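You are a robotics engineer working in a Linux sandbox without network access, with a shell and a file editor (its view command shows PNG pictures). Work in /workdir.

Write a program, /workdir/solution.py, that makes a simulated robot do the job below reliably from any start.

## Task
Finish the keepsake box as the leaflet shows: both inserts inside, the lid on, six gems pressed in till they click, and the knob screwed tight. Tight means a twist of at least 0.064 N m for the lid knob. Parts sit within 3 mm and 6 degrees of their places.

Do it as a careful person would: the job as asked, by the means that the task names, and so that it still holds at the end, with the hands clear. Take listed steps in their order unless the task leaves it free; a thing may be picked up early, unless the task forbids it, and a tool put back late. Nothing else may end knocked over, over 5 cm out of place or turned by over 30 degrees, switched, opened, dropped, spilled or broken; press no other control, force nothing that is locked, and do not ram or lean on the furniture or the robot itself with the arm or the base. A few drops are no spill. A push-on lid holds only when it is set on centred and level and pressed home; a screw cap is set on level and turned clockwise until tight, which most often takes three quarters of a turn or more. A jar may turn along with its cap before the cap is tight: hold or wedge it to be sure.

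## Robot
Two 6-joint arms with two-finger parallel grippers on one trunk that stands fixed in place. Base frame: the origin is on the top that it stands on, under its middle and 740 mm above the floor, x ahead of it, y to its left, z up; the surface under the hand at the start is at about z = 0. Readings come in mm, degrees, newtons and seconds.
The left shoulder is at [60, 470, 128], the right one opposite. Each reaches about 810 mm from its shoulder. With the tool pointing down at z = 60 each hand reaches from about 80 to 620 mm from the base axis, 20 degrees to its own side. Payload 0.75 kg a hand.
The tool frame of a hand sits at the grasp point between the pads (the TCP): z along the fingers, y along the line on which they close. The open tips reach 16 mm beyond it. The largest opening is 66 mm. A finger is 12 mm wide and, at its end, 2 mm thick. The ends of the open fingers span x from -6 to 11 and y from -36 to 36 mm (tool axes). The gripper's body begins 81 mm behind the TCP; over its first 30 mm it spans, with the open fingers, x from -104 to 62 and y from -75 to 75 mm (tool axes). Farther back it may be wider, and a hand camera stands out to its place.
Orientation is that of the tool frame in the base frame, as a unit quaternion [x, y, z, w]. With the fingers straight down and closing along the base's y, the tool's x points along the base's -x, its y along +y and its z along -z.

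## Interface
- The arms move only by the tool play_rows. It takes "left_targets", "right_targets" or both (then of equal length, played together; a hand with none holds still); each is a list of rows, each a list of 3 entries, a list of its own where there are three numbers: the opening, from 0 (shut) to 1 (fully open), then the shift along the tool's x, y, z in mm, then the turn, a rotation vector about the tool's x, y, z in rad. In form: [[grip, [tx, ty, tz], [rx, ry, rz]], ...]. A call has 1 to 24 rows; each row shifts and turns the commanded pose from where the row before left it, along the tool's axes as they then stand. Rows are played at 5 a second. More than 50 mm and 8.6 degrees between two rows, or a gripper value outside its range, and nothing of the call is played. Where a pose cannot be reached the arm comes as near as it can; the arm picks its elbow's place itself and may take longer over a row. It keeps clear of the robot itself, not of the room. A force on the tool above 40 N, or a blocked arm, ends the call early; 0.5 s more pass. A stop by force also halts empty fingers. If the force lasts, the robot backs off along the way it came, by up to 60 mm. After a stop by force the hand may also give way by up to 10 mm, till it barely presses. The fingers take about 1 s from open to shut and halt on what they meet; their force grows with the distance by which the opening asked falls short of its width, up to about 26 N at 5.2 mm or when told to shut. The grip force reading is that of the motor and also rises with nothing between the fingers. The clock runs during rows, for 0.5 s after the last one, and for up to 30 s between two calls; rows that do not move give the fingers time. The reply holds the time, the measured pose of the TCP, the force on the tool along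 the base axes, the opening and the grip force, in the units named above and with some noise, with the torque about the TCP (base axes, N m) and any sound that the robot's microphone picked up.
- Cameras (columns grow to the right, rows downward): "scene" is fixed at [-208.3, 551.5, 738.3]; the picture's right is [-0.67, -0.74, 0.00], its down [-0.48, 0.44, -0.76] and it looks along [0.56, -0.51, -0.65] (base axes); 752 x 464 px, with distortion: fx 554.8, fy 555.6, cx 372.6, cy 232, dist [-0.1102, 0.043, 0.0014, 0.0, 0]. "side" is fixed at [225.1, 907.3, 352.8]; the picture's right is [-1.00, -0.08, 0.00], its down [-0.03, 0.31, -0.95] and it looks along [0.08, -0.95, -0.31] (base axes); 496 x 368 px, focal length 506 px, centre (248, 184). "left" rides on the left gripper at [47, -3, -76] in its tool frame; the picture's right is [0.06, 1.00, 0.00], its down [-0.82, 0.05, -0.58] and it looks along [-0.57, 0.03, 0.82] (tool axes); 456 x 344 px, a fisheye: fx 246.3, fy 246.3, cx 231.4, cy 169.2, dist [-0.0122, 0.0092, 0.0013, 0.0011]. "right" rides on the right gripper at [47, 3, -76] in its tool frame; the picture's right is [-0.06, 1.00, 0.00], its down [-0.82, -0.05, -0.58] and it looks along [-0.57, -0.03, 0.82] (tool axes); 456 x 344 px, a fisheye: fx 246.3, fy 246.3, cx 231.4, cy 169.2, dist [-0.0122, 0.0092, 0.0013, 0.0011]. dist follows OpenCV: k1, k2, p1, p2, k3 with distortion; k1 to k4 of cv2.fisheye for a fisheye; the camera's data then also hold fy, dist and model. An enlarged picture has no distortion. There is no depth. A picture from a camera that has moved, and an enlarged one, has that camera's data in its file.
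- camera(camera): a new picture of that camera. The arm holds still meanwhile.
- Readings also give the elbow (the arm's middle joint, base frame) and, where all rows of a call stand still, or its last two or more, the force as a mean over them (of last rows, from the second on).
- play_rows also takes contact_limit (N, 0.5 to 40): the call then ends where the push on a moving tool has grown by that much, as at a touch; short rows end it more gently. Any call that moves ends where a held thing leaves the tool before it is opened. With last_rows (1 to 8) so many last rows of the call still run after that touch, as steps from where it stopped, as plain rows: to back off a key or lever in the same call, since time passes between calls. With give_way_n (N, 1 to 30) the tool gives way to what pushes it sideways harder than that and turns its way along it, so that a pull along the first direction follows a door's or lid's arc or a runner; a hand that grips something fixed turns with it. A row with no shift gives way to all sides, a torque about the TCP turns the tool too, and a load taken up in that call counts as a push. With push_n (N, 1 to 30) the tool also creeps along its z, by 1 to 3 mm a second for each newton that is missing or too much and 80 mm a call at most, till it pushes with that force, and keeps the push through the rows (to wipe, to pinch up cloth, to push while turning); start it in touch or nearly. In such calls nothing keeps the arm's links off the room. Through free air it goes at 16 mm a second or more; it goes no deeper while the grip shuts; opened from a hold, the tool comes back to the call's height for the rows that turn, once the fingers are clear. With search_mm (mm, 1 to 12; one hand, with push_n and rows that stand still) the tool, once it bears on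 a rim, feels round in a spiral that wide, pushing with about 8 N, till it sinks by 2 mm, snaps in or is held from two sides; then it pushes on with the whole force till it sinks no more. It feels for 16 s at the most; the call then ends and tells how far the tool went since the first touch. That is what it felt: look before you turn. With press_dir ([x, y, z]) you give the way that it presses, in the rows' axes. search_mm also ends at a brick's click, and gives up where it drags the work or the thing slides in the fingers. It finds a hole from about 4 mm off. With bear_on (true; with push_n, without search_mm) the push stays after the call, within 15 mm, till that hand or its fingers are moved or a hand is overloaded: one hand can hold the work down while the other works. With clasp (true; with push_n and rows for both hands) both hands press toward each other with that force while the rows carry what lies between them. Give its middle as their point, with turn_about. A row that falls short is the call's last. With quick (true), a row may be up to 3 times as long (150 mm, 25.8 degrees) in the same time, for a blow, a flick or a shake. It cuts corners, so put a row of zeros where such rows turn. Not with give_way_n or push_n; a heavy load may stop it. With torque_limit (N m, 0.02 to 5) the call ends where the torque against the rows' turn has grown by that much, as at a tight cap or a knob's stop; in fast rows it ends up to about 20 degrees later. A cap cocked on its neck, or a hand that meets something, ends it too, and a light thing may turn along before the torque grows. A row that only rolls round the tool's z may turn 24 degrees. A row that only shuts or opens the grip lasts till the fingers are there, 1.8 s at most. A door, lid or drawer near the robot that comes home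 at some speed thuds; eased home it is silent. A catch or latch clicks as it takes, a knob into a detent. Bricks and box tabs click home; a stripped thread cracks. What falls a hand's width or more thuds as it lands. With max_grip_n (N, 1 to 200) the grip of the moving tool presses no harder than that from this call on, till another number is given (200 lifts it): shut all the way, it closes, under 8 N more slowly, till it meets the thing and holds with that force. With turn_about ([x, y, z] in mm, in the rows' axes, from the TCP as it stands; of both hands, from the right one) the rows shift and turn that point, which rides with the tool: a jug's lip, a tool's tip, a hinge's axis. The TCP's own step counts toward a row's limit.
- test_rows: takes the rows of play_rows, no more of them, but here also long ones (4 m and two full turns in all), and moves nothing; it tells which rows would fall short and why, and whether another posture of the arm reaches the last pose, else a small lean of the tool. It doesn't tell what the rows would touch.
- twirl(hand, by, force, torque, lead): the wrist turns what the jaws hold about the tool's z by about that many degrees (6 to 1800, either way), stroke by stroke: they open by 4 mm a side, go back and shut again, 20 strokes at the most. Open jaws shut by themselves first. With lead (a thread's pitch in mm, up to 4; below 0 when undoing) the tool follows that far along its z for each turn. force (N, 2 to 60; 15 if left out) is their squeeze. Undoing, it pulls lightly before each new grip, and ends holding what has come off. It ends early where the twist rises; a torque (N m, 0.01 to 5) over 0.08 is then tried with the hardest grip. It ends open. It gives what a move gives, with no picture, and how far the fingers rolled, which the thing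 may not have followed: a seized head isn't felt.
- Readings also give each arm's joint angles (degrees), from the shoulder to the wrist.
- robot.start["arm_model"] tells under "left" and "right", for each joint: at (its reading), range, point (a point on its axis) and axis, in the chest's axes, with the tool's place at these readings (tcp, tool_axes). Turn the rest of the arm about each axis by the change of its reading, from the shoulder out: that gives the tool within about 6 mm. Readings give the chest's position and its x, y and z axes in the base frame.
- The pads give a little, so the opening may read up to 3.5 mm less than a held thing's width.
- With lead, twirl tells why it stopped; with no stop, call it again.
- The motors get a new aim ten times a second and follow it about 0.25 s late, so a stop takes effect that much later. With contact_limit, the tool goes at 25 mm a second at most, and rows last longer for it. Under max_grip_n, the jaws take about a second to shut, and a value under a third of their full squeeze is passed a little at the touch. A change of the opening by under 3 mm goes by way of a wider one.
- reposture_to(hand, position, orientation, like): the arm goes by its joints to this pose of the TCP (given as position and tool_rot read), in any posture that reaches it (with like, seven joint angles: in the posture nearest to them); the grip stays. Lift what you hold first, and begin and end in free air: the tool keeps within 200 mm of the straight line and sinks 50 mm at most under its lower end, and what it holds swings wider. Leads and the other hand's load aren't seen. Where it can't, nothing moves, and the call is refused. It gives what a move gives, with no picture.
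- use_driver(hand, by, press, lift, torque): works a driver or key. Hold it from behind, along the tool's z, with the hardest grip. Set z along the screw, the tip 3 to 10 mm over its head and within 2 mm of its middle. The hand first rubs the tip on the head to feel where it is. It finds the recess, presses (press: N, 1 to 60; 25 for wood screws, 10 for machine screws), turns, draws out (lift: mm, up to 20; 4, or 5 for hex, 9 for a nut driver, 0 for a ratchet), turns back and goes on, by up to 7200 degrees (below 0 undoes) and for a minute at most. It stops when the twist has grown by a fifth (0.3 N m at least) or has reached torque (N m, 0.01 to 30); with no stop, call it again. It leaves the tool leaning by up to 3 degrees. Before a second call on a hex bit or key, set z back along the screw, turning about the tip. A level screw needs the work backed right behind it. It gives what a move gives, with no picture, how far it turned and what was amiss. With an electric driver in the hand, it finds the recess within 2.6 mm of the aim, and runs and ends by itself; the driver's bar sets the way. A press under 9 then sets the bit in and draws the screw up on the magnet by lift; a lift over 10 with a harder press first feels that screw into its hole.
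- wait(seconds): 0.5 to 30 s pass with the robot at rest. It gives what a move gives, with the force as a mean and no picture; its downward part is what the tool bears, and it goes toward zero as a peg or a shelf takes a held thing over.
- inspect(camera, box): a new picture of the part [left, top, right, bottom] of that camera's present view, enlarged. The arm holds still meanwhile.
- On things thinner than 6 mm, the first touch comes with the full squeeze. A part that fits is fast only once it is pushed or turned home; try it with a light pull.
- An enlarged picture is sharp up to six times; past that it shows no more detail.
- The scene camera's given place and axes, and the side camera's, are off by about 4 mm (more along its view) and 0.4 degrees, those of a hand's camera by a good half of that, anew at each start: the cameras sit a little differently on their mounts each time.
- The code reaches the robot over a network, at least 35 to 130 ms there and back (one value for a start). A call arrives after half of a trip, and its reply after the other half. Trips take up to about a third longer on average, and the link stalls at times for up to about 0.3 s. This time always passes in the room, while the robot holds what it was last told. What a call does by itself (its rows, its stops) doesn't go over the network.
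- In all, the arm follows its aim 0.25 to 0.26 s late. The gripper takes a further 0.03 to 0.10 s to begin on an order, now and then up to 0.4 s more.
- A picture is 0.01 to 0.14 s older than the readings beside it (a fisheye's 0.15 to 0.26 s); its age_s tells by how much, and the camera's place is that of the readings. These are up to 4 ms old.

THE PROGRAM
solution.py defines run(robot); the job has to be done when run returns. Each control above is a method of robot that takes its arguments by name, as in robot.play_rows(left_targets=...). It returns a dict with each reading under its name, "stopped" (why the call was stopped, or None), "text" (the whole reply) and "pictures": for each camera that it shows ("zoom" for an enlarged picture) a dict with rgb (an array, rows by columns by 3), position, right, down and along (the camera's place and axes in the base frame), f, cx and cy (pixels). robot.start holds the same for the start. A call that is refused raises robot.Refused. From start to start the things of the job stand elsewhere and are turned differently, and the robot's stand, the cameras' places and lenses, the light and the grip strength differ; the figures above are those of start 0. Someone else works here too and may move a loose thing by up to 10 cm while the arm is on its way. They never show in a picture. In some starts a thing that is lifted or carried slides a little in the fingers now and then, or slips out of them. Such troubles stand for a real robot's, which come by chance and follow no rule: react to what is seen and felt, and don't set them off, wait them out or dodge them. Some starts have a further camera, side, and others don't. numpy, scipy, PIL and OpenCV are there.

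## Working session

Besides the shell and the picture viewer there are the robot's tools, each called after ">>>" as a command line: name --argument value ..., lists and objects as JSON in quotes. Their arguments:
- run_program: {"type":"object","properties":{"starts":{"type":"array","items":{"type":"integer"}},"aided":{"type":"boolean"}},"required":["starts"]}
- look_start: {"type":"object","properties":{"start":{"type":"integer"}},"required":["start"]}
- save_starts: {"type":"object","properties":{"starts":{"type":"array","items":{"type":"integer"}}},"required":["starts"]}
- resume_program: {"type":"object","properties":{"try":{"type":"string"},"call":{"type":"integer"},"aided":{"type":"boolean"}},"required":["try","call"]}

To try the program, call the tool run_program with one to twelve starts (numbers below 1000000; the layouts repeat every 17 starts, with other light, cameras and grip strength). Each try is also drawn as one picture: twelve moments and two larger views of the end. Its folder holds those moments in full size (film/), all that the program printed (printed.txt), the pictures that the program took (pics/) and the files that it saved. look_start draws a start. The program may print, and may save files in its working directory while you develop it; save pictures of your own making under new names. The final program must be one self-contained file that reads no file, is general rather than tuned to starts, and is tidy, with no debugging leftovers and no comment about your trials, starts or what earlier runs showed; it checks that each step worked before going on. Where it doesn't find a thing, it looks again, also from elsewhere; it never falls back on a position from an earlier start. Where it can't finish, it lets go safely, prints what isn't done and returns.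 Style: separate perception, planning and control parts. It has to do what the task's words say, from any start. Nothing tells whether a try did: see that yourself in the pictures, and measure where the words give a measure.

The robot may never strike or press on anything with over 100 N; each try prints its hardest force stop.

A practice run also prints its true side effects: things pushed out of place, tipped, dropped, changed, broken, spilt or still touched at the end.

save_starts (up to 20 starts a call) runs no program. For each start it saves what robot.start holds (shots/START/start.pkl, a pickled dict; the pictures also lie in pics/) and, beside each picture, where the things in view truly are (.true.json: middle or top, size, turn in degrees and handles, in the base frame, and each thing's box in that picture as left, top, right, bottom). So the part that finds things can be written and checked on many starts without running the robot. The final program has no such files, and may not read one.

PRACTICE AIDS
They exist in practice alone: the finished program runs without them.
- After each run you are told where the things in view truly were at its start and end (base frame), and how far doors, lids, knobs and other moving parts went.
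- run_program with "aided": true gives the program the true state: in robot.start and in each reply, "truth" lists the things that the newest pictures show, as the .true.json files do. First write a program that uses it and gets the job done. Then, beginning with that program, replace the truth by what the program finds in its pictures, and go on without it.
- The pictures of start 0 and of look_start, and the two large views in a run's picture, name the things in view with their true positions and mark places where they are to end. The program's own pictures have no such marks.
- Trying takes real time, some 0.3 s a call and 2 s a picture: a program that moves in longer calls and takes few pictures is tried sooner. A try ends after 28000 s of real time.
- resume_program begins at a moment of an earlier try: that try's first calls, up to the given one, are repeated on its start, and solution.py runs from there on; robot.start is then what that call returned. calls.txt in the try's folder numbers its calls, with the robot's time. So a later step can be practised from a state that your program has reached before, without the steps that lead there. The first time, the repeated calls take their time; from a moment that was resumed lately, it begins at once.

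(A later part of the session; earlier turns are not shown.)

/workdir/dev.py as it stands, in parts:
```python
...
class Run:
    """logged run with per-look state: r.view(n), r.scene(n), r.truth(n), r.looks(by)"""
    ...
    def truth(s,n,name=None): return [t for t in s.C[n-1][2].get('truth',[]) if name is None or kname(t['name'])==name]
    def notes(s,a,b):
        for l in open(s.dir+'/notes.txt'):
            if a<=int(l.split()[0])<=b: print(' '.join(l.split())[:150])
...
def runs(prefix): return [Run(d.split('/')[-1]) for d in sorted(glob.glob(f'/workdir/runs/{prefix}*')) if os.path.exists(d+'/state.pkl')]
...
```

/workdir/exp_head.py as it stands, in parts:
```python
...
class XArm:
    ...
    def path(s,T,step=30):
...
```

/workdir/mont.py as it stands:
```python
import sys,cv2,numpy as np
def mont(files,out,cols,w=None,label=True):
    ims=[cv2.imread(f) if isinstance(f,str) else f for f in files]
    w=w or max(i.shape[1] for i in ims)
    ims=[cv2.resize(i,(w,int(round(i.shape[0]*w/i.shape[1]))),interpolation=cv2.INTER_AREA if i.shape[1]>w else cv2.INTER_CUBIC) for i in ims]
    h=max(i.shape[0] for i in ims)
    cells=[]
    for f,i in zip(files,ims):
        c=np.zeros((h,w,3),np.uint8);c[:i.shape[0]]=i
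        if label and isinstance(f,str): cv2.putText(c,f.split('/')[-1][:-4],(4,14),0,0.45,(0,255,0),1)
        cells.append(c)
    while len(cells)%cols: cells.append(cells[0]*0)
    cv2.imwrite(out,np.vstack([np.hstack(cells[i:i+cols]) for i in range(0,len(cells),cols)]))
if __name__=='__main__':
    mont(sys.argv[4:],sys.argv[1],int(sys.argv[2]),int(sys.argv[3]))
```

>>> run_program --starts '[400,401,402,403,404,405,406,407,408,409,410,411]'

```text
start 400: the program ran to its end; ended at 1761 s after 706 calls; force stops 0; side effects: none; picture: runs/036_start400/film.png
truly, at the start (base frame, mm): ring insert middle [289.0, 309.0, 20.0], turned 59.0 degrees; earring insert middle [447.0, -366.0, 19.0], turned 90.0 degrees; keepsake box lid middle [402.0, 254.0, 20.0], turned 87.0 degrees; oval gem middle [268.0, -379.0, 12.0], turned 15.0 degrees; oval gem middle [268.0, -149.0, 14.0], turned -122.0 degrees; square gem middle [208.0, -247.0, 14.0], turned 27.0 degrees; square gem middle [531.0, -314.0, 6.0], turned -137.0 degrees; round gem middle [447.0, -43.0, 14.0], turned 52.0 degrees; round gem middle [153.0, -212.0, 6.0], turned 106.0 degrees; lid knob middle [313.0, -104.0, 22.0], turned 88.0 degrees; keepsake box middle [370.0, -13.0, 28.0], turned -90.0 degrees; keepsake box project board middle [350.0, -13.0, 4.0], turned -90.0 degrees; yellow oval gem middle [320.0, -223.0, 14.0], turned -70.0 degrees; red square gem middle [265.0, -278.0, 14.0], turned -70.0 degrees; keepsake box leaflet middle [605.0, -14.0, 133.0], turned -89.0 degrees
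truly, at the end (base frame, mm): ring insert middle [372.0, 34.0, 26.0], turned 89.0 degrees; earring insert middle [370.0, -70.0, 25.0], turned 89.0 degrees; keepsake box lid middle [371.0, -19.0, 54.0], turned 89.0 degrees; oval gem middle [370.0, -55.0, 64.0], turned -91.0 degrees; oval gem middle [372.0, 17.0, 64.0], turned -91.0 degrees; square gem middle [372.0, 43.0, 64.0], turned 89.0 degrees; square gem middle [369.0, -81.0, 64.0], turned 90.0 degrees; round gem middle [373.0, 68.0, 64.0], turned 65.0 degrees; round gem middle [369.0, -106.0, 64.0], turned 103.0 degrees; lid knob middle [371.0, -19.0, 71.0], turned 147.0 degrees; pink t-shirt middle [326.0, 526.0, 32.0], its own corners (two of the hem, then the upper outer ends) [[241.0, 512.0, 2.0], [318.0, 530.0, 1.0], [374.0, 428.0, 1.0], [269.0, 600.0, 1.0]], the middle of its top edge [416.0, 499.0, 2.0], 20% lying open; red square gem middle [265.0, -278.0, 14.0], turned -70.0 degrees; yellow oval gem middle [320.0, -223.0, 14.0], turned -70.0 degrees
The keepsake box is finished.

start 401: the program ran to its end; ended at 1700 s after 678 calls; force stops 0; side effects: none; picture: runs/036_start401/film.png
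truly, at the start (base frame, mm): ring insert middle [182.0, 256.0, 20.0], turned 105.0 degrees; earring insert middle [402.0, 15.0, 19.0], turned -97.0 degrees; keepsake box lid middle [302.0, 386.0, 20.0], turned 88.0 degrees; oval gem middle [316.0, -269.0, 14.0], turned -3.0 degrees; oval gem middle [160.0, -168.0, 14.0], turned 2.0 degrees; square gem middle [396.0, -130.0, 14.0], turned -47.0 degrees; square gem middle [265.0, -188.0, 14.0], turned 70.0 degrees; round gem middle [294.0, -346.0, 6.0], turned 23.0 degrees; round gem middle [171.0, 99.0, 14.0], turned -83.0 degrees; lid knob middle [446.0, -271.0, 22.0], turned 152.0 degrees; yellow oval gem middle [270.0, -123.0, 14.0], turned -70.0 degrees; keepsake box middle [320.0, 87.0, 28.0], turned -90.0 degrees; keepsake box project board middle [300.0, 87.0, 4.0], turned -90.0 degrees; red square gem middle [215.0, -178.0, 14.0], turned -70.0 degrees; keepsake box leaflet middle [559.0, 72.0, 133.0], turned -91.0 degrees; pink t-shirt middle [276.0, 626.0, 32.0], its own corners (two of the hem, then the upper outer ends) [[191.0, 612.0, 2.0], [268.0, 630.0, 1.0], [324.0, 528.0, 1.0], [219.0, 700.0, 1.0]], the middle of its top edge [366.0, 599.0, 2.0], 20% lying open
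truly, at the end (base frame, mm): ring insert middle [317.0, 138.0, 26.0], turned 89.0 degrees; earring insert middle [317.0, 36.0, 25.0], turned -92.0 degrees; keepsake box lid middle [317.0, 86.0, 54.0], turned 89.0 degrees; oval gem middle [316.0, 50.0, 64.0], turned 87.0 degrees; oval gem middle [318.0, 122.0, 64.0], turned 88.0 degrees; square gem middle [318.0, 148.0, 64.0], turned -2.0 degrees; square gem middle [316.0, 24.0, 64.0], turned -91.0 degrees; round gem middle [315.0, -1.0, 64.0], turned 64.0 degrees; round gem middle [319.0, 173.0, 64.0], turned -87.0 degrees; lid knob middle [317.0, 86.0, 71.0], turned 76.0 degrees; pink t-shirt middle [276.0, 626.0, 32.0], its own corners (two of the hem, then the upper outer ends) [[191.0, 612.0, 2.0], [268.0, 630.0, 1.0], [324.0, 528.0, 1.0], [219.0, 700.0, 1.0]], the middle of its top edge [366.0, 599.0, 2.0], 20% lying open; red square gem middle [215.0, -178.0, 14.0], turned -70.0 degrees; yellow oval gem middle [270.0, -123.0, 14.0], turned -70.0 degrees; keepsake box middle [317.0, 86.0, 28.0], turned -91.0 degrees; keepsake box project board middle [300.0, 87.0, 4.0], turned -90.0 degrees
Fitting the right oval gem: the oval gem isn't where it was.
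The keepsake box is finished.

start 402: the program ran to its end; ended at 1624 s after 669 calls; force stops 0; side effects: none; picture: runs/036_start402/film.png
truly, at the start (base frame, mm): ring insert middle [278.0, 195.0, 20.0], turned -28.0 degrees; earring insert middle [289.0, -393.0, 19.0], turned 171.0 degrees; keepsake box lid middle [475.0, 248.0, 20.0], turned 177.0 degrees; oval gem middle [526.0, -394.0, 6.0], turned 155.0 degrees; oval gem middle [411.0, -211.0, 14.0], turned -35.0 degrees; square gem middle [219.0, -218.0, 14.0], turned -106.0 degrees; square gem middle [449.0, -45.0, 14.0], turned 26.0 degrees; round gem middle [332.0, -490.0, 6.0], turned -28.0 degrees; round gem middle [455.0, -208.0, 14.0], turned -33.0 degrees; lid knob middle [172.0, -231.0, 14.0], turned -162.0 degrees; keepsake box middle [370.0, -63.0, 28.0], turned -90.0 degrees; keepsake box project board middle [350.0, -63.0, 4.0], turned -90.0 degrees; yellow oval gem middle [320.0, -273.0, 14.0], turned -70.0 degrees; red square gem middle [265.0, -328.0, 14.0], turned -70.0 degrees; keepsake box leaflet middle [608.0, -48.0, 133.0], turned -89.0 degrees; pink t-shirt middle [326.0, 476.0, 32.0], its own corners (two of the hem, then the upper outer ends) [[241.0, 462.0, 2.0], [318.0, 480.0, 1.0], [374.0, 378.0, 1.0], [269.0, 550.0, 1.0]], the middle of its top edge [416.0, 449.0, 2.0], 20% lying open
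truly, at the end (base frame, mm): ring insert middle [362.0, -3.0, 26.0], turned -92.0 degrees; earring insert middle [357.0, -107.0, 25.0], turned -92.0 degrees; keepsake box lid middle [359.0, -55.0, 54.0], turned 87.0 degrees; oval gem middle [357.0, -91.0, 64.0], turned -93.0 degrees; oval gem middle [360.0, -19.0, 64.0], turned 88.0 degrees; square gem middle [356.0, -117.0, 64.0], turned -93.0 degrees; square gem middle [362.0, 7.0, 64.0], turned 178.0 degrees; round gem middle [355.0, -142.0, 64.0], turned 46.0 degrees; round gem middle [363.0, 32.0, 64.0], turned -83.0 degrees; lid knob middle [359.0, -55.0, 71.0], turned -147.0 degrees; red square gem middle [265.0, -328.0, 14.0], turned -70.0 degrees; pink t-shirt middle [326.0, 476.0, 32.0], its own corners (two of the hem, then the upper outer ends) [[241.0, 462.0, 2.0], [318.0, 480.0, 1.0], [374.0, 378.0, 1.0], [269.0, 550.0, 1.0]], the middle of its top edge [416.0, 449.0, 2.0], 20% lying open; yellow oval gem middle [320.0, -273.0, 14.0], turned -70.0 degrees; keepsake box project board middle [350.0, -63.0, 4.0], turned -90.0 degrees; keepsake box middle [359.0, -55.0, 28.0], turned -92.0 degrees
Fitting the lid: the lid isn't in its seat.
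The keepsake box is finished.

start 403: the program ran to its end; ended at 1415 s after 595 calls; force stops 0; side effects: none; picture: runs/036_start403/film.png
truly, at the start (base frame, mm): ring insert middle [167.0, 309.0, 20.0], turned 57.0 degrees; earring insert middle [230.0, -280.0, 18.0], turned -10.0 degrees; keepsake box lid middle [400.0, 263.0, 20.0], turned -88.0 degrees; oval gem middle [309.0, 249.0, 14.0], turned 93.0 degrees; oval gem middle [409.0, -84.0, 14.0], turned -85.0 degrees; square gem middle [271.0, -194.0, 14.0], turned 61.0 degrees; square gem middle [184.0, -102.0, 14.0], turned 21.0 degrees; round gem middle [316.0, -54.0, 14.0], turned 162.0 degrees; round gem middle [173.0, -201.0, 14.0], turned 38.0 degrees; lid knob middle [397.0, -133.0, 22.0], turned 111.0 degrees; yellow oval gem middle [270.0, -123.0, 14.0], turned -70.0 degrees; keepsake box middle [320.0, 87.0, 28.0], turned -90.0 degrees; keepsake box project board middle [300.0, 87.0, 4.0], turned -90.0 degrees; red square gem middle [215.0, -178.0, 14.0], turned -70.0 degrees; keepsake box leaflet middle [550.0, 87.0, 133.0], turned -90.0 degrees
truly, at the end (base frame, mm): ring insert middle [322.0, 135.0, 26.0], turned 90.0 degrees; earring insert middle [320.0, 32.0, 25.0], turned -90.0 degrees; keepsake box lid middle [321.0, 84.0, 54.0], turned -91.0 degrees; oval gem middle [321.0, 120.0, 64.0], turned 91.0 degrees; oval gem middle [321.0, 48.0, 64.0], turned 89.0 degrees; square gem middle [320.0, 22.0, 64.0], turned -90.0 degrees; square gem middle [322.0, 146.0, 64.0], turned -94.0 degrees; round gem middle [322.0, 171.0, 64.0], turned -2.0 degrees; round gem middle [320.0, -3.0, 64.0], turned 54.0 degrees; lid knob middle [321.0, 84.0, 71.0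], turned 70.0 degrees; pink t-shirt middle [276.0, 626.0, 32.0], its own corners (two of the hem, then the upper outer ends) [[191.0, 612.0, 2.0], [268.0, 630.0, 1.0], [324.0, 528.0, 1.0], [219.0, 700.0, 1.0]], the middle of its top edge [366.0, 599.0, 2.0], 20% lying open; red square gem middle [215.0, -178.0, 14.0], turned -70.0 degrees; yellow oval gem middle [270.0, -123.0, 14.0], turned -70.0 degrees; keepsake box middle [321.0, 83.0, 28.0], turned -90.0 degrees; keepsake box project board middle [300.0, 87.0, 4.0], turned -90.0 degrees
The keepsake box is finished.

start 404: the program ran to its end; ended at 1678 s after 685 calls; force stops 0; side effects: none; picture: runs/036_start404/film.png
truly, at the start (base frame, mm): ring insert middle [198.0, 15.0, 20.0], turned -151.0 degrees; earring insert middle [198.0, -284.0, 18.0], turned 103.0 degrees; keepsake box lid middle [214.0, 230.0, 20.0], turned 80.0 degrees; oval gem middle [417.0, 185.0, 14.0], turned -43.0 degrees; oval gem middle [421.0, -128.0, 14.0], turned 116.0 degrees; square gem middle [369.0, -170.0, 14.0], turned 6.0 degrees; square gem middle [128.0, -184.0, 6.0], turned -21.0 degrees; round gem middle [206.0, -57.0, 14.0], turned 34.0 degrees; round gem middle [444.0, -162.0, 14.0], turned -84.0 degrees; lid knob middle [307.0, -331.0, 14.0], turned 107.0 degrees; keepsake box middle [320.0, 87.0, 28.0], turned -90.0 degrees; keepsake box project board middle [300.0, 87.0, 4.0], turned -90.0 degrees; yellow oval gem middle [270.0, -123.0, 14.0], turned -70.0 degrees; red square gem middle [215.0, -178.0, 14.0], turned -70.0 degrees; keepsake box leaflet middle [559.0, 94.0, 133.0], turned -91.0 degrees
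truly, at the end (base frame, mm): ring insert middle [324.0, 139.0, 26.0], turned -90.0 degrees; earring insert middle [323.0, 35.0, 25.0], turned -90.0 degrees; keepsake box lid middle [323.0, 88.0, 54.0], turned 90.0 degrees; oval gem middle [324.0, 124.0, 64.0], turned -90.0 degrees; oval gem middle [323.0, 52.0, 64.0], turned 91.0 degrees; square gem middle [324.0, 150.0, 64.0], turned 180.0 degrees; square gem middle [323.0, 26.0, 64.0], turned -88.0 degrees; round gem middle [324.0, 175.0, 64.0], turned -98.0 degrees; round gem middle [323.0, 1.0, 64.0], turned -89.0 degrees; lid knob middle [323.0, 88.0, 71.0], turned 93.0 degrees; pink t-shirt middle [276.0, 626.0, 32.0], its own corners (two of the hem, then the upper outer ends) [[191.0, 612.0, 2.0], [268.0, 630.0, 1.0], [324.0, 528.0, 1.0], [219.0, 700.0, 1.0]], the middle of its top edge [366.0, 599.0, 2.0], 20% lying open; red square gem middle [215.0, -178.0, 14.0], turned -70.0 degrees; yellow oval gem middle [270.0, -123.0, 14.0], turned -70.0 degrees; keepsake box middle [323.0, 87.0, 28.0], turned -90.0 degrees; keepsake box project board middle [300.0, 87.0, 4.0], turned -90.0 degrees
Fitting the right oval gem: the oval gem isn't where it was.
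The keepsake box is finished.

start 405: the program ran to its end; ended at 1606 s after 676 calls; force stops 0; side effects: none; picture: runs/036_start405/film.png
truly, at the start (base frame, mm): ring insert middle [246.0, 221.0, 20.0], turned -60.0 degrees; earring insert middle [286.0, 49.0, 19.0], turned 73.0 degrees; keepsake box lid middle [332.0, 353.0, 20.0], turned 176.0 degrees; oval gem middle [455.0, -72.0, 14.0], turned 64.0 degrees; oval gem middle [301.0, -261.0, 14.0], turned -79.0 degrees; square gem middle [189.0, -337.0, 6.0], turned -107.0 degrees; square gem middle [458.0, -116.0, 14.0], turned -133.0 degrees; round gem middle [174.0, -22.0, 6.0], turned 103.0 degrees; round gem middle [416.0, -382.0, 6.0], turned 117.0 degrees; lid knob middle [224.0, -217.0, 22.0], turned -86.0 degrees; yellow oval gem middle [320.0, -173.0, 14.0], turned -70.0 degrees; red square gem middle [265.0, -228.0, 14.0], turned -70.0 degrees; keepsake box middle [370.0, 37.0, 28.0], turned -90.0 degrees; keepsake box project board middle [350.0, 37.0, 4.0], turned -90.0 degrees; keepsake box leaflet middle [600.0, 37.0, 133.0], turned -90.0 degrees
truly, at the end (base frame, mm): ring insert middle [368.0, 86.0, 26.0], turned -91.0 degrees; earring insert middle [366.0, -18.0, 25.0], turned 89.0 degrees; keepsake box lid middle [366.0, 34.0, 54.0], turned 89.0 degrees; oval gem middle [367.0, 70.0, 64.0], turned 89.0 degrees; oval gem middle [365.0, -2.0, 64.0], turned 87.0 degrees; square gem middle [364.0, -28.0, 64.0], turned -91.0 degrees; square gem middle [367.0, 96.0, 64.0], turned 178.0 degrees; round gem middle [368.0, 121.0, 64.0], turned -72.0 degrees; round gem middle [364.0, -53.0, 64.0], turned 178.0 degrees; lid knob middle [366.0, 34.0,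 71.0], turned -145.0 degrees; red square gem middle [265.0, -228.0, 14.0], turned -70.0 degrees; pink t-shirt middle [326.0, 576.0, 32.0], its own corners (two of the hem, then the upper outer ends) [[241.0, 562.0, 2.0], [318.0, 580.0, 1.0], [374.0, 478.0, 1.0], [269.0, 650.0, 1.0]], the middle of its top edge [416.0, 549.0, 2.0], 20% lying open; yellow oval gem middle [320.0, -173.0, 14.0], turned -70.0 degrees; keepsake box middle [366.0, 34.0, 28.0], turned -91.0 degrees; keepsake box project board middle [350.0, 37.0, 4.0], turned -90.0 degrees
The keepsake box is finished.

start 406: the program ran to its end; ended at 1335 s after 547 calls; force stops 0; side effects: none; picture: runs/036_start406/film.png
truly, at the start (base frame, mm): ring insert middle [265.0, 349.0, 20.0], turned 88.0 degrees; earring insert middle [299.0, -256.0, 19.0], turned 25.0 degrees; keepsake box lid middle [386.0, 327.0, 20.0], turned -94.0 degrees; oval gem middle [180.0, -32.0, 14.0], turned 140.0 degrees; oval gem middle [158.0, -314.0, 6.0], turned 40.0 degrees; square gem middle [422.0, 58.0, 14.0], turned 83.0 degrees; square gem middle [232.0, 121.0, 14.0], turned -74.0 degrees; round gem middle [372.0, 164.0, 14.0], turned -167.0 degrees; round gem middle [223.0, -5.0, 14.0], turned -137.0 degrees; lid knob middle [423.0, 23.0, 22.0], turned -5.0 degrees; yellow oval gem middle [270.0, -123.0, 14.0], turned -70.0 degrees; keepsake box middle [320.0, 87.0, 28.0], turned -90.0 degrees; keepsake box project board middle [300.0, 87.0, 4.0], turned -90.0 degrees; red square gem middle [215.0, -178.0, 14.0], turned -70.0 degrees; keepsake box leaflet middle [561.0, 39.0, 133.0], turned -89.0 degrees; pink t-shirt middle [276.0, 627.0, 32.0], its own corners (two of the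 hem, then the upper outer ends) [[190.0, 612.0, 2.0], [267.0, 631.0, 1.0], [324.0, 528.0, 1.0], [219.0, 700.0, 1.0]], the middle of its top edge [365.0, 599.0, 2.0], 20% lying open
truly, at the end (base frame, mm): ring insert middle [317.0, 143.0, 26.0], turned 89.0 degrees; earring insert middle [315.0, 40.0, 25.0], turned 90.0 degrees; keepsake box lid middle [316.0, 92.0, 54.0], turned -91.0 degrees; oval gem middle [316.0, 128.0, 64.0], turned -92.0 degrees; oval gem middle [315.0, 56.0, 64.0], turned 89.0 degrees; square gem middle [315.0, 30.0, 64.0], turned 88.0 degrees; square gem middle [317.0, 154.0, 64.0], turned -91.0 degrees; round gem middle [317.0, 179.0, 64.0], turned 118.0 degrees; round gem middle [315.0, 5.0, 64.0], turned -143.0 degrees; lid knob middle [316.0, 92.0, 71.0], turned -10.0 degrees; pink t-shirt middle [276.0, 627.0, 32.0], its own corners (two of the hem, then the upper outer ends) [[190.0, 612.0, 2.0], [267.0, 631.0, 1.0], [324.0, 528.0, 1.0], [219.0, 700.0, 1.0]], the middle of its top edge [365.0, 599.0, 2.0], 20% lying open; red square gem middle [215.0, -178.0, 14.0], turned -70.0 degrees; yellow oval gem middle [270.0, -123.0, 14.0], turned -70.0 degrees; keepsake box middle [316.0, 92.0, 28.0], turned -91.0 degrees; keepsake box project board middle [300.0, 87.0, 4.0], turned -90.0 degrees
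The keepsake box is finished.

start 407: the program ran to its end; ended at 1531 s after 629 calls; force stops 0; side effects: none; picture: runs/036_start407/film.png
truly, at the start (base frame, mm): ring insert middle [167.0, 255.0, 20.0], turned -97.0 degrees; earring insert middle [356.0, -94.0, 19.0], turned -173.0 degrees; keepsake box lid middle [233.0, 397.0, 20.0], turned -153.0 degrees; oval gem middle [265.0, 97.0, 14.0], turned 17.0 degrees; oval gem middle [457.0, -202.0, 11.0], turned -123.0 degrees; square gem middle [428.0, 1.0, 14.0], turned 113.0 degrees; square gem middle [162.0, -16.0, 14.0], turned -39.0 degrees; round gem middle [392.0, -335.0, 6.0], turned -48.0 degrees; round gem middle [367.0, -291.0, 6.0], turned 180.0 degrees; lid knob middle [488.0, -154.0, 14.0], turned 173.0 degrees; yellow oval gem middle [270.0, -123.0, 14.0], turned -70.0 degrees; keepsake box middle [320.0, 87.0, 28.0], turned -90.0 degrees; keepsake box leaflet middle [553.0, 109.0, 133.0], turned -90.0 degrees; keepsake box project board middle [300.0, 87.0, 4.0], turned -90.0 degrees; red square gem middle [215.0, -178.0, 14.0], turned -70.0 degrees
truly, at the end (base frame, mm): ring insert middle [319.0, 136.0, 26.0], turned -90.0 degrees; earring insert middle [318.0, 33.0, 25.0], turned -90.0 degrees; keepsake box lid middle [318.0, 84.0, 54.0], turned 89.0 degrees; oval gem middle [318.0, 120.0, 64.0], turned 89.0 degrees; oval gem middle [317.0, 48.0, 64.0], turned 89.0 degrees; square gem middle [319.0, 146.0, 64.0], turned 89.0 degrees; square gem middle [317.0, 22.0, 64.0], turned -91.0 degrees; round gem middle [317.0, -3.0, 64.0], turned 10.0 degrees; round gem middle [319.0, 171.0, 64.0], turned 84.0 degrees; lid knob middle [318.0, 84.0, 71.0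], turned 87.0 degrees; pink t-shirt middle [276.0, 626.0, 32.0], its own corners (two of the hem, then the upper outer ends) [[191.0, 612.0, 2.0], [268.0, 630.0, 1.0], [324.0, 528.0, 1.0], [219.0, 700.0, 1.0]], the middle of its top edge [366.0, 599.0, 2.0], 20% lying open; red square gem middle [215.0, -178.0, 14.0], turned -70.0 degrees; yellow oval gem middle [270.0, -123.0, 14.0], turned -70.0 degrees; keepsake box middle [318.0, 84.0, 28.0], turned -91.0 degrees; keepsake box project board middle [300.0, 87.0, 4.0], turned -90.0 degrees
The keepsake box is finished.

start 408: the program ran to its end; ended at 1481 s after 608 calls; force stops 0; side effects: none; picture: runs/036_start408/film.png
truly, at the start (base frame, mm): ring insert middle [264.0, 269.0, 20.0], turned -128.0 degrees; earring insert middle [213.0, -136.0, 19.0], turned 92.0 degrees; keepsake box lid middle [393.0, 331.0, 20.0], turned 109.0 degrees; oval gem middle [527.0, -203.0, 6.0], turned -135.0 degrees; oval gem middle [295.0, -22.0, 14.0], turned 38.0 degrees; square gem middle [210.0, -290.0, 14.0], turned -93.0 degrees; square gem middle [474.0, -224.0, 14.0], turned -24.0 degrees; round gem middle [229.0, 3.0, 14.0], turned -153.0 degrees; round gem middle [330.0, -104.0, 14.0], turned -132.0 degrees; lid knob middle [334.0, -392.0, 14.0], turned -29.0 degrees; yellow oval gem middle [320.0, -173.0, 14.0], turned -70.0 degrees; keepsake box middle [370.0, 37.0, 28.0], turned -90.0 degrees; keepsake box project board middle [350.0, 37.0, 4.0], turned -90.0 degrees; red square gem middle [265.0, -228.0, 14.0], turned -70.0 degrees; keepsake box leaflet middle [600.0, 37.0, 133.0], turned -90.0 degrees
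truly, at the end (base frame, mm): ring insert middle [370.0, 85.0, 26.0], turned -91.0 degrees; earring insert middle [368.0, -18.0, 25.0], turned 89.0 degrees; keepsake box lid middle [369.0, 34.0, 54.0], turned 89.0 degrees; oval gem middle [369.0, -2.0, 64.0], turned -91.0 degrees; oval gem middle [370.0, 70.0, 64.0], turned 89.0 degrees; square gem middle [368.0, -28.0, 64.0], turned -90.0 degrees; square gem middle [370.0, 96.0, 64.0], turned 180.0 degrees; round gem middle [371.0, 121.0, 64.0], turned -171.0 degrees; round gem middle [368.0, -53.0, 64.0], turned -121.0 degrees; lid knob middle [369.0, 34.0, 71.0], turned -35.0 degrees; red square gem middle [265.0, -228.0, 14.0], turned -70.0 degrees; pink t-shirt middle [326.0, 577.0, 32.0], its own corners (two of the hem, then the upper outer ends) [[240.0, 562.0, 2.0], [318.0, 581.0, 1.0], [374.0, 478.0, 1.0], [269.0, 650.0, 1.0]], the middle of its top edge [415.0, 549.0, 2.0], 20% lying open; yellow oval gem middle [320.0, -173.0, 14.0], turned -70.0 degrees; keepsake box project board middle [350.0, 37.0, 4.0], turned -90.0 degrees; keepsake box middle [369.0, 34.0, 28.0], turned -91.0 degrees
The keepsake box is finished.

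start 409: the program ran to its end; ended at 1390 s after 571 calls; force stops 0; side effects: none; picture: runs/036_start409/film.png
truly, at the start (base frame, mm): ring insert middle [278.0, 351.0, 20.0], turned 105.0 degrees; earring insert middle [167.0, -109.0, 16.0], turned 33.0 degrees; keepsake box lid middle [499.0, 360.0, 20.0], turned -1.0 degrees; oval gem middle [435.0, 14.0, 14.0], turned -30.0 degrees; oval gem middle [465.0, -88.0, 14.0], turned -12.0 degrees; square gem middle [294.0, -3.0, 14.0], turned 54.0 degrees; square gem middle [348.0, -74.0, 14.0], turned 145.0 degrees; round gem middle [239.0, 81.0, 14.0], turned 105.0 degrees; round gem middle [484.0, -263.0, 14.0], turned 2.0 degrees; lid knob middle [227.0, -10.0, 22.0], turned -21.0 degrees; yellow oval gem middle [320.0, -123.0, 14.0], turned -70.0 degrees; red square gem middle [265.0, -178.0, 14.0], turned -70.0 degrees; keepsake box middle [370.0, 87.0, 28.0], turned -90.0 degrees; keepsake box project board middle [350.0, 87.0, 4.0], turned -90.0 degrees; keepsake box leaflet middle [600.0, 87.0, 133.0], turned -90.0 degrees; pink t-shirt middle [326.0, 627.0, 32.0], its own corners (two of the hem, then the upper outer ends) [[240.0, 612.0, 2.0], [317.0, 631.0, 1.0], [374.0, 528.0, 1.0], [269.0, 700.0, 1.0]], the middle of its top edge [415.0, 599.0, 2.0], 20% lying open
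truly, at the end (base frame, mm): ring insert middle [370.0, 137.0, 26.0], turned 90.0 degrees; earring insert middle [369.0, 33.0, 25.0], turned -90.0 degrees; keepsake box lid middle [369.0, 85.0, 54.0], turned -90.0 degrees; oval gem middle [369.0, 121.0, 64.0], turned -91.0 degrees; oval gem middle [368.0, 49.0, 64.0], turned 89.0 degrees; square gem middle [369.0, 147.0, 64.0], turned -1.0 degrees; square gem middle [368.0, 23.0, 64.0], turned 89.0 degrees; round gem middle [369.0, 172.0, 64.0], turned 104.0 degrees; round gem middle [368.0, -2.0, 64.0], turned 154.0 degrees; lid knob middle [369.0, 85.0, 71.0], turned -10.0 degrees; red square gem middle [265.0, -178.0, 14.0], turned -70.0 degrees; pink t-shirt middle [326.0, 627.0, 32.0], its own corners (two of the hem, then the upper outer ends) [[240.0, 612.0, 2.0], [317.0, 631.0, 1.0], [374.0, 528.0, 1.0], [269.0, 700.0, 1.0]], the middle of its top edge [415.0, 599.0, 2.0], 20% lying open; yellow oval gem middle [320.0, -123.0, 14.0], turned -70.0 degrees; keepsake box middle [369.0, 85.0, 28.0], turned -90.0 degrees; keepsake box project board middle [350.0, 87.0, 4.0], turned -90.0 degrees
The keepsake box is finished.

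start 410: the program ran to its end; ended at 1674 s after 693 calls; force stops 0; side effects: none; picture: runs/036_start410/film.png
truly, at the start (base frame, mm): ring insert middle [224.0, 361.0, 20.0], turned 116.0 degrees; earring insert middle [186.0, -42.0, 19.0], turned 149.0 degrees; keepsake box lid middle [356.0, 384.0, 20.0], turned -74.0 degrees; oval gem middle [207.0, 269.0, 14.0], turned -180.0 degrees; oval gem middle [281.0, -292.0, 6.0], turned -41.0 degrees; square gem middle [96.0, -134.0, 6.0], turned 106.0 degrees; square gem middle [431.0, -258.0, 14.0], turned 49.0 degrees; round gem middle [421.0, 181.0, 14.0], turned 112.0 degrees; round gem middle [460.0, -185.0, 6.0], turned -171.0 degrees; lid knob middle [111.0, 87.0, 14.0], turned 93.0 degrees; yellow oval gem middle [270.0, -123.0, 14.0], turned -70.0 degrees; red square gem middle [215.0, -178.0, 14.0], turned -70.0 degrees; keepsake box middle [320.0, 87.0, 28.0], turned -90.0 degrees; keepsake box project board middle [300.0, 87.0, 4.0], turned -90.0 degrees; keepsake box leaflet middle [555.0, 90.0, 133.0], turned -91.0 degrees
truly, at the end (base frame, mm): ring insert middle [326.0, 135.0, 26.0], turned 89.0 degrees; earring insert middle [324.0, 34.0, 25.0], turned -91.0 degrees; keepsake box lid middle [325.0, 84.0, 54.0], turned -91.0 degrees; oval gem middle [325.0, 120.0, 64.0], turned -91.0 degrees; oval gem middle [324.0, 48.0, 64.0], turned 88.0 degrees; square gem middle [326.0, 146.0, 64.0], turned 89.0 degrees; square gem middle [323.0, 22.0, 64.0], turned 88.0 degrees; round gem middle [326.0, 171.0, 64.0], turned 95.0 degrees; round gem middle [323.0, -3.0, 64.0], turned -95.0 degrees; lid knob middle [325.0, 84.0, 71.0], turned 121.0 degrees; pink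 t-shirt middle [276.0, 626.0, 32.0], its own corners (two of the hem, then the upper outer ends) [[191.0, 612.0, 2.0], [268.0, 630.0, 1.0], [324.0, 528.0, 1.0], [219.0, 700.0, 1.0]], the middle of its top edge [366.0, 599.0, 2.0], 20% lying open; red square gem middle [215.0, -178.0, 14.0], turned -70.0 degrees; yellow oval gem middle [270.0, -123.0, 14.0], turned -70.0 degrees; keepsake box middle [325.0, 84.0, 28.0], turned -91.0 degrees; keepsake box project board middle [300.0, 87.0, 4.0], turned -90.0 degrees
Fitting the earring insert: the earring insert isn't in its seat.
Fitting the right oval gem: the oval gem isn't where it was.
The keepsake box is finished.

start 411: the program ran to its end; ended at 1564 s after 652 calls; force stops 0; side effects: none; picture: runs/036_start411/film.png
truly, at the start (base frame, mm): ring insert middle [218.0, 71.0, 20.0], turned 63.0 degrees; earring insert middle [264.0, -305.0, 19.0], turned 12.0 degrees; keepsake box lid middle [261.0, 245.0, 20.0], turned -23.0 degrees; oval gem middle [240.0, -166.0, 14.0], turned -29.0 degrees; oval gem middle [221.0, -71.0, 14.0], turned 149.0 degrees; square gem middle [145.0, 21.0, 6.0], turned 132.0 degrees; square gem middle [442.0, -145.0, 14.0], turned -155.0 degrees; round gem middle [115.0, -157.0, 6.0], turned -147.0 degrees; round gem middle [490.0, -276.0, 14.0], turned -92.0 degrees; lid knob middle [342.0, -220.0, 22.0], turned 117.0 degrees; keepsake box middle [370.0, 37.0, 28.0], turned -90.0 degrees; keepsake box project board middle [350.0, 37.0, 4.0], turned -90.0 degrees; yellow oval gem middle [320.0, -173.0, 14.0], turned -70.0 degrees; red square gem middle [265.0, -228.0, 14.0], turned -70.0 degrees; keepsake box leaflet middle [609.0, 1.0, 133.0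], turned -90.0 degrees
truly, at the end (base frame, mm): ring insert middle [373.0, 88.0, 26.0], turned 88.0 degrees; earring insert middle [371.0, -16.0, 25.0], turned 89.0 degrees; keepsake box lid middle [372.0, 36.0, 54.0], turned -91.0 degrees; oval gem middle [371.0, 0.0, 64.0], turned 91.0 degrees; oval gem middle [373.0, 72.0, 64.0], turned 89.0 degrees; square gem middle [373.0, 98.0, 64.0], turned 89.0 degrees; square gem middle [370.0, -26.0, 64.0], turned -91.0 degrees; round gem middle [374.0, 123.0, 64.0], turned -152.0 degrees; round gem middle [370.0, -51.0, 64.0], turned -20.0 degrees; lid knob middle [372.0, 36.0, 71.0], turned 86.0 degrees; red square gem middle [265.0, -228.0, 14.0], turned -70.0 degrees; pink t-shirt middle [326.0, 577.0, 32.0], its own corners (two of the hem, then the upper outer ends) [[240.0, 562.0, 2.0], [318.0, 581.0, 1.0], [374.0, 478.0, 1.0], [269.0, 650.0, 1.0]], the middle of its top edge [415.0, 549.0, 2.0], 20% lying open; yellow oval gem middle [320.0, -173.0, 14.0], turned -70.0 degrees; keepsake box middle [372.0, 36.0, 28.0], turned -91.0 degrees; keepsake box project board middle [350.0, 37.0, 4.0], turned -90.0 degrees
Fitting the right oval gem: the gem doesn't click.
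The keepsake box is finished.
```

```bash
cd /workdir && cmp solution.py final_v35.py && ls runs/036_start408 && tail -22 runs/036_start408/calls.txt | cut -c1-220; sed -n '/def screw/,/^    def /p' src/m_arm.py
```

```text
calls.txt
film
film.png
pics
printed.txt
solution.py
587 1441.5 s play_rows
588 1443.1 s play_rows
589 1444.7 s play_rows
590 1446.3 s play_rows
591 1447.9 s play_rows
592 1449.5 s play_rows
593 1451.1 s play_rows
594 1452.7 s play_rows
595 1454.3 s play_rows
596 1455.9 s play_rows
597 1457.5 s play_rows
598 1459.1 s play_rows
599 1460.7 s play_rows
600 1462.3 s play_rows
601 1463.9 s play_rows
602 1465.5 s play_rows
603 1467.2 s play_rows
604 1468.5 s play_rows
605 1470.8 s play_rows
606 1472.5 s play_rows
607 1478.0 s play_rows
608 1481.0 s play_rows
    def screw(self, end, newtons, twist):
        """Bears down and rolls the wrist clockwise to an angle, never back.

        It ends early, and says so, once the twist has three times running been about so much above its usual value.
        """
        bearing, tight = self.bearing(newtons), False
        self.glide(bearing, 3)
        while self.aim[5] < end - 1 and not tight:
            rising = self.twists[-1] - np.median(self.twists) > 0.6 * twist
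            if self.glide(self.ROLL * min(8 if rising else 27, end - self.aim[5]), 3):
                raise Setback("the hand was stopped while turning")
            note("roll", self.q[5], self.twist, self.width, False)
            self.twists.append(self.twist)
            excess = self.twists[-3:] - np.median(self.twists)
            tight = excess.min() > 0.6 * twist and excess.mean() > twist
        self.glide(-bearing, 3)
        return tight

    def feel_in(self, newtons):
```

View /workdir/runs/036_start411/film.png

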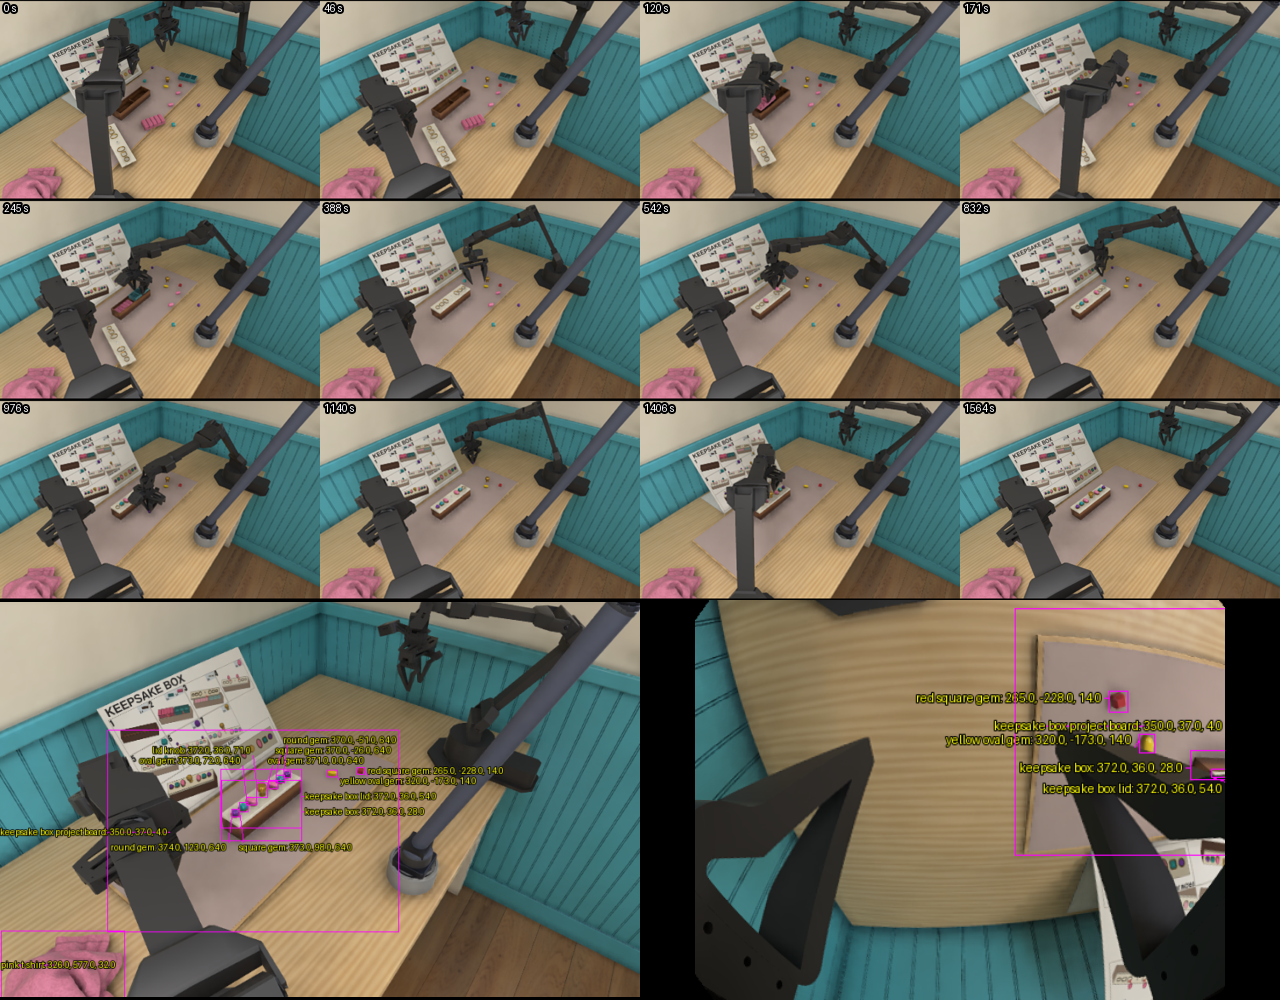

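```bash
cd /workdir && export OMP_NUM_THREADS=1 && python3 - <<'E'
from dev import *
for r in runs('035'):
    L=[l.split() for l in open(r.dir+'/notes.txt')]
    R=[(int(l[0]),float(l[2]),float(l[3])) for l in L if l[1]=='roll']
    t=np.array([x[2] for x in R]);base=np.median(t)
    def yaw(n):
        for k in range(n,len(r.C)+1):
            T=r.truth(k,'knob') if isinstance(r.C[k-1][2],dict) else []
            if T: return T[0]
    q=np.array([x[1] for x in R]);d=np.diff(q);tot=d[d>0].sum()+27*(1+(d<0).sum())
    k=yaw(R[-1][0])
    print(r.name,'rolls',len(R),'rolled %.0f'%tot,'base %.2f'%base,'excess last5',np.round(t[-5:]-base,2),k and k['centre'])
E
python3 - <<'E'
import sys;sys.path.insert(0,'/workdir')
from dev import *
r=Run('035_start238');print(r.truth(len(r.C)-8,'knob') or [t for k in range(len(r.C)-20,len(r.C)) for t in r.truth(k,'knob')][-1])
E
```

```text
035_start238 rolls 44 rolled 1100 base 0.13 excess last5 [0.04 0.04 0.17 0.37 0.35] [367.0, 38.0, 71.0]
035_start242 rolls 44 rolled 1084 base 0.14 excess last5 [-0.01  0.02  0.07  0.12  0.12] [370.0, 39.0, 71.0]
035_start303 rolls 43 rolled 1094 base 0.09 excess last5 [-0.01 -0.04  0.08  0.17  0.1 ] [374.0, 33.0, 71.0]
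035_start307 rolls 45 rolled 1107 base 0.14 excess last5 [0.   0.01 0.05 0.07 0.15] [366.0, 91.0, 71.0]
035_start322 rolls 44 rolled 1096 base 0.15 excess last5 [ 0.   -0.01  0.09  0.16  0.29] [324.0, 82.0, 71.0]
035_start330 rolls 46 rolled 1123 base 0.14 excess last5 [ 0.02 -0.08  0.07  0.25  0.07] [328.0, 92.0, 71.0]
035_start339 rolls 43 rolled 1095 base 0.15 excess last5 [-0.01  0.    0.07  0.23  0.18] [318.0, 84.0, 71.0]
035_start344 rolls 45 rolled 1117 base 0.15 excess last5 [0.01 0.02 0.22 0.14 0.16] [356.0, 39.0, 71.0]
035_start356 rolls 48 rolled 1123 base 0.15 excess last5 [ 0.06 -0.02  0.27  0.22  0.19] [324.0, 85.0, 71.0]
035_start360 rolls 43 rolled 1103 base 0.12 excess last5 [-0.06  0.04  0.12  0.1   0.24] [370.0, 38.0, 71.0]
035_start366 rolls 47 rolled 1145 base 0.12 excess last5 [0.17 0.04 0.24 0.18 0.06] [362.0, -10.0, 71.0]
035_start371 rolls 48 rolled 1180 base 0.10 excess last5 [0.2  0.05 0.17 0.13 0.34] [357.0, 43.0, 71.0]
[{'name': 'lid knob', 'centre': [367.0, 38.0, 71.0], 'size': [24.0, 24.0, 29.0], 'yaw': 55.0, 'tilt': 0, 'foot_top_z': [57.0, 86.0]}]
```

```bash
cd /workdir && sed -n 1,40p solution.py && grep -n "^# [A-Z]" solution.py && grep -n -i "start [0-9]\|run [0-9]\|trial\|debug\|TODO\|earlier run\|truth" solution.py; cat runs/036_start4*/printed.txt | sort | uniq -c
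```

```text
"""Finishes the keepsake box: both inserts in, the lid on, six gems clicked home and the knob screwed tight.

Perception  finds things by colour in the hands' pictures and fits their outlines; it also calibrates the arms.
Planning    chooses hands, grasps, stopovers (to hand a part across or turn it upright), vantages and routes.
Control     moves the soft arms closely and carries out each step, checked by sight, sound or twist.
"""

from functools import cached_property
from itertools import islice

import cv2
import numpy as np
from scipy import ndimage
from scipy.spatial import ConvexHull
from scipy.spatial.transform import Rotation

# ======================================================================================
# Geometry: poses are 4x4 matrices, lengths are mm, angles are degrees unless said so
# ======================================================================================

UP = np.array([0.0, 0.0, 1.0])


def pose(rotation=np.eye(3), position=(0, 0, 0)):
    matrix = np.eye(4)
    matrix[:3, :3], matrix[:3, 3] = rotation, position
    return matrix


def shift(x, y, z):
    return pose(position=(x, y, z))


def turn(axis, degrees):
    i, j = {"x": (1, 2), "y": (2, 0), "z": (0, 1)}[axis]
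    c, s = np.cos(np.radians(degrees)), np.sin(np.radians(degrees))
    matrix = np.eye(4)
    matrix[i, i], matrix[i, j], matrix[j, i], matrix[j, j] = c, -s, s, c
    return matrix

18:# Geometry: poses are 4x4 matrices, lengths are mm, angles are degrees unless said so
170:# Perception: cameras, and fitting a part's outline to the edges in pictures
412:# Perception: the parts. Each has its origin in the middle of its foot, x along its length
685:# Perception: where the hands and their cameras truly are
756:# Perception: searching the table for things by their colour and footprint
759:# Colours as log(red / green), log(blue / green) and log brightness, less those of the board
884:# Perception: what is where, and how a loose part lies
893:# Walls may stand at the edges of the table, which lie so far from the middle of the board
896:# Points in the box's long walls, in a seated insert's frame, which only an insert that stands proud covers
1179:# Planning: what goes where, by which hand and grasp, and from where to look
1549:# Control: one arm
1779:# Control: looking, carrying and fitting
2074:# The job
      1 Fitting the earring insert: the earring insert isn't in its seat.
      1 Fitting the lid: the lid isn't in its seat.
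      1 Fitting the right oval gem: the gem doesn't click.
      3 Fitting the right oval gem: the oval gem isn't where it was.
     12 The keepsake box is finished.
```

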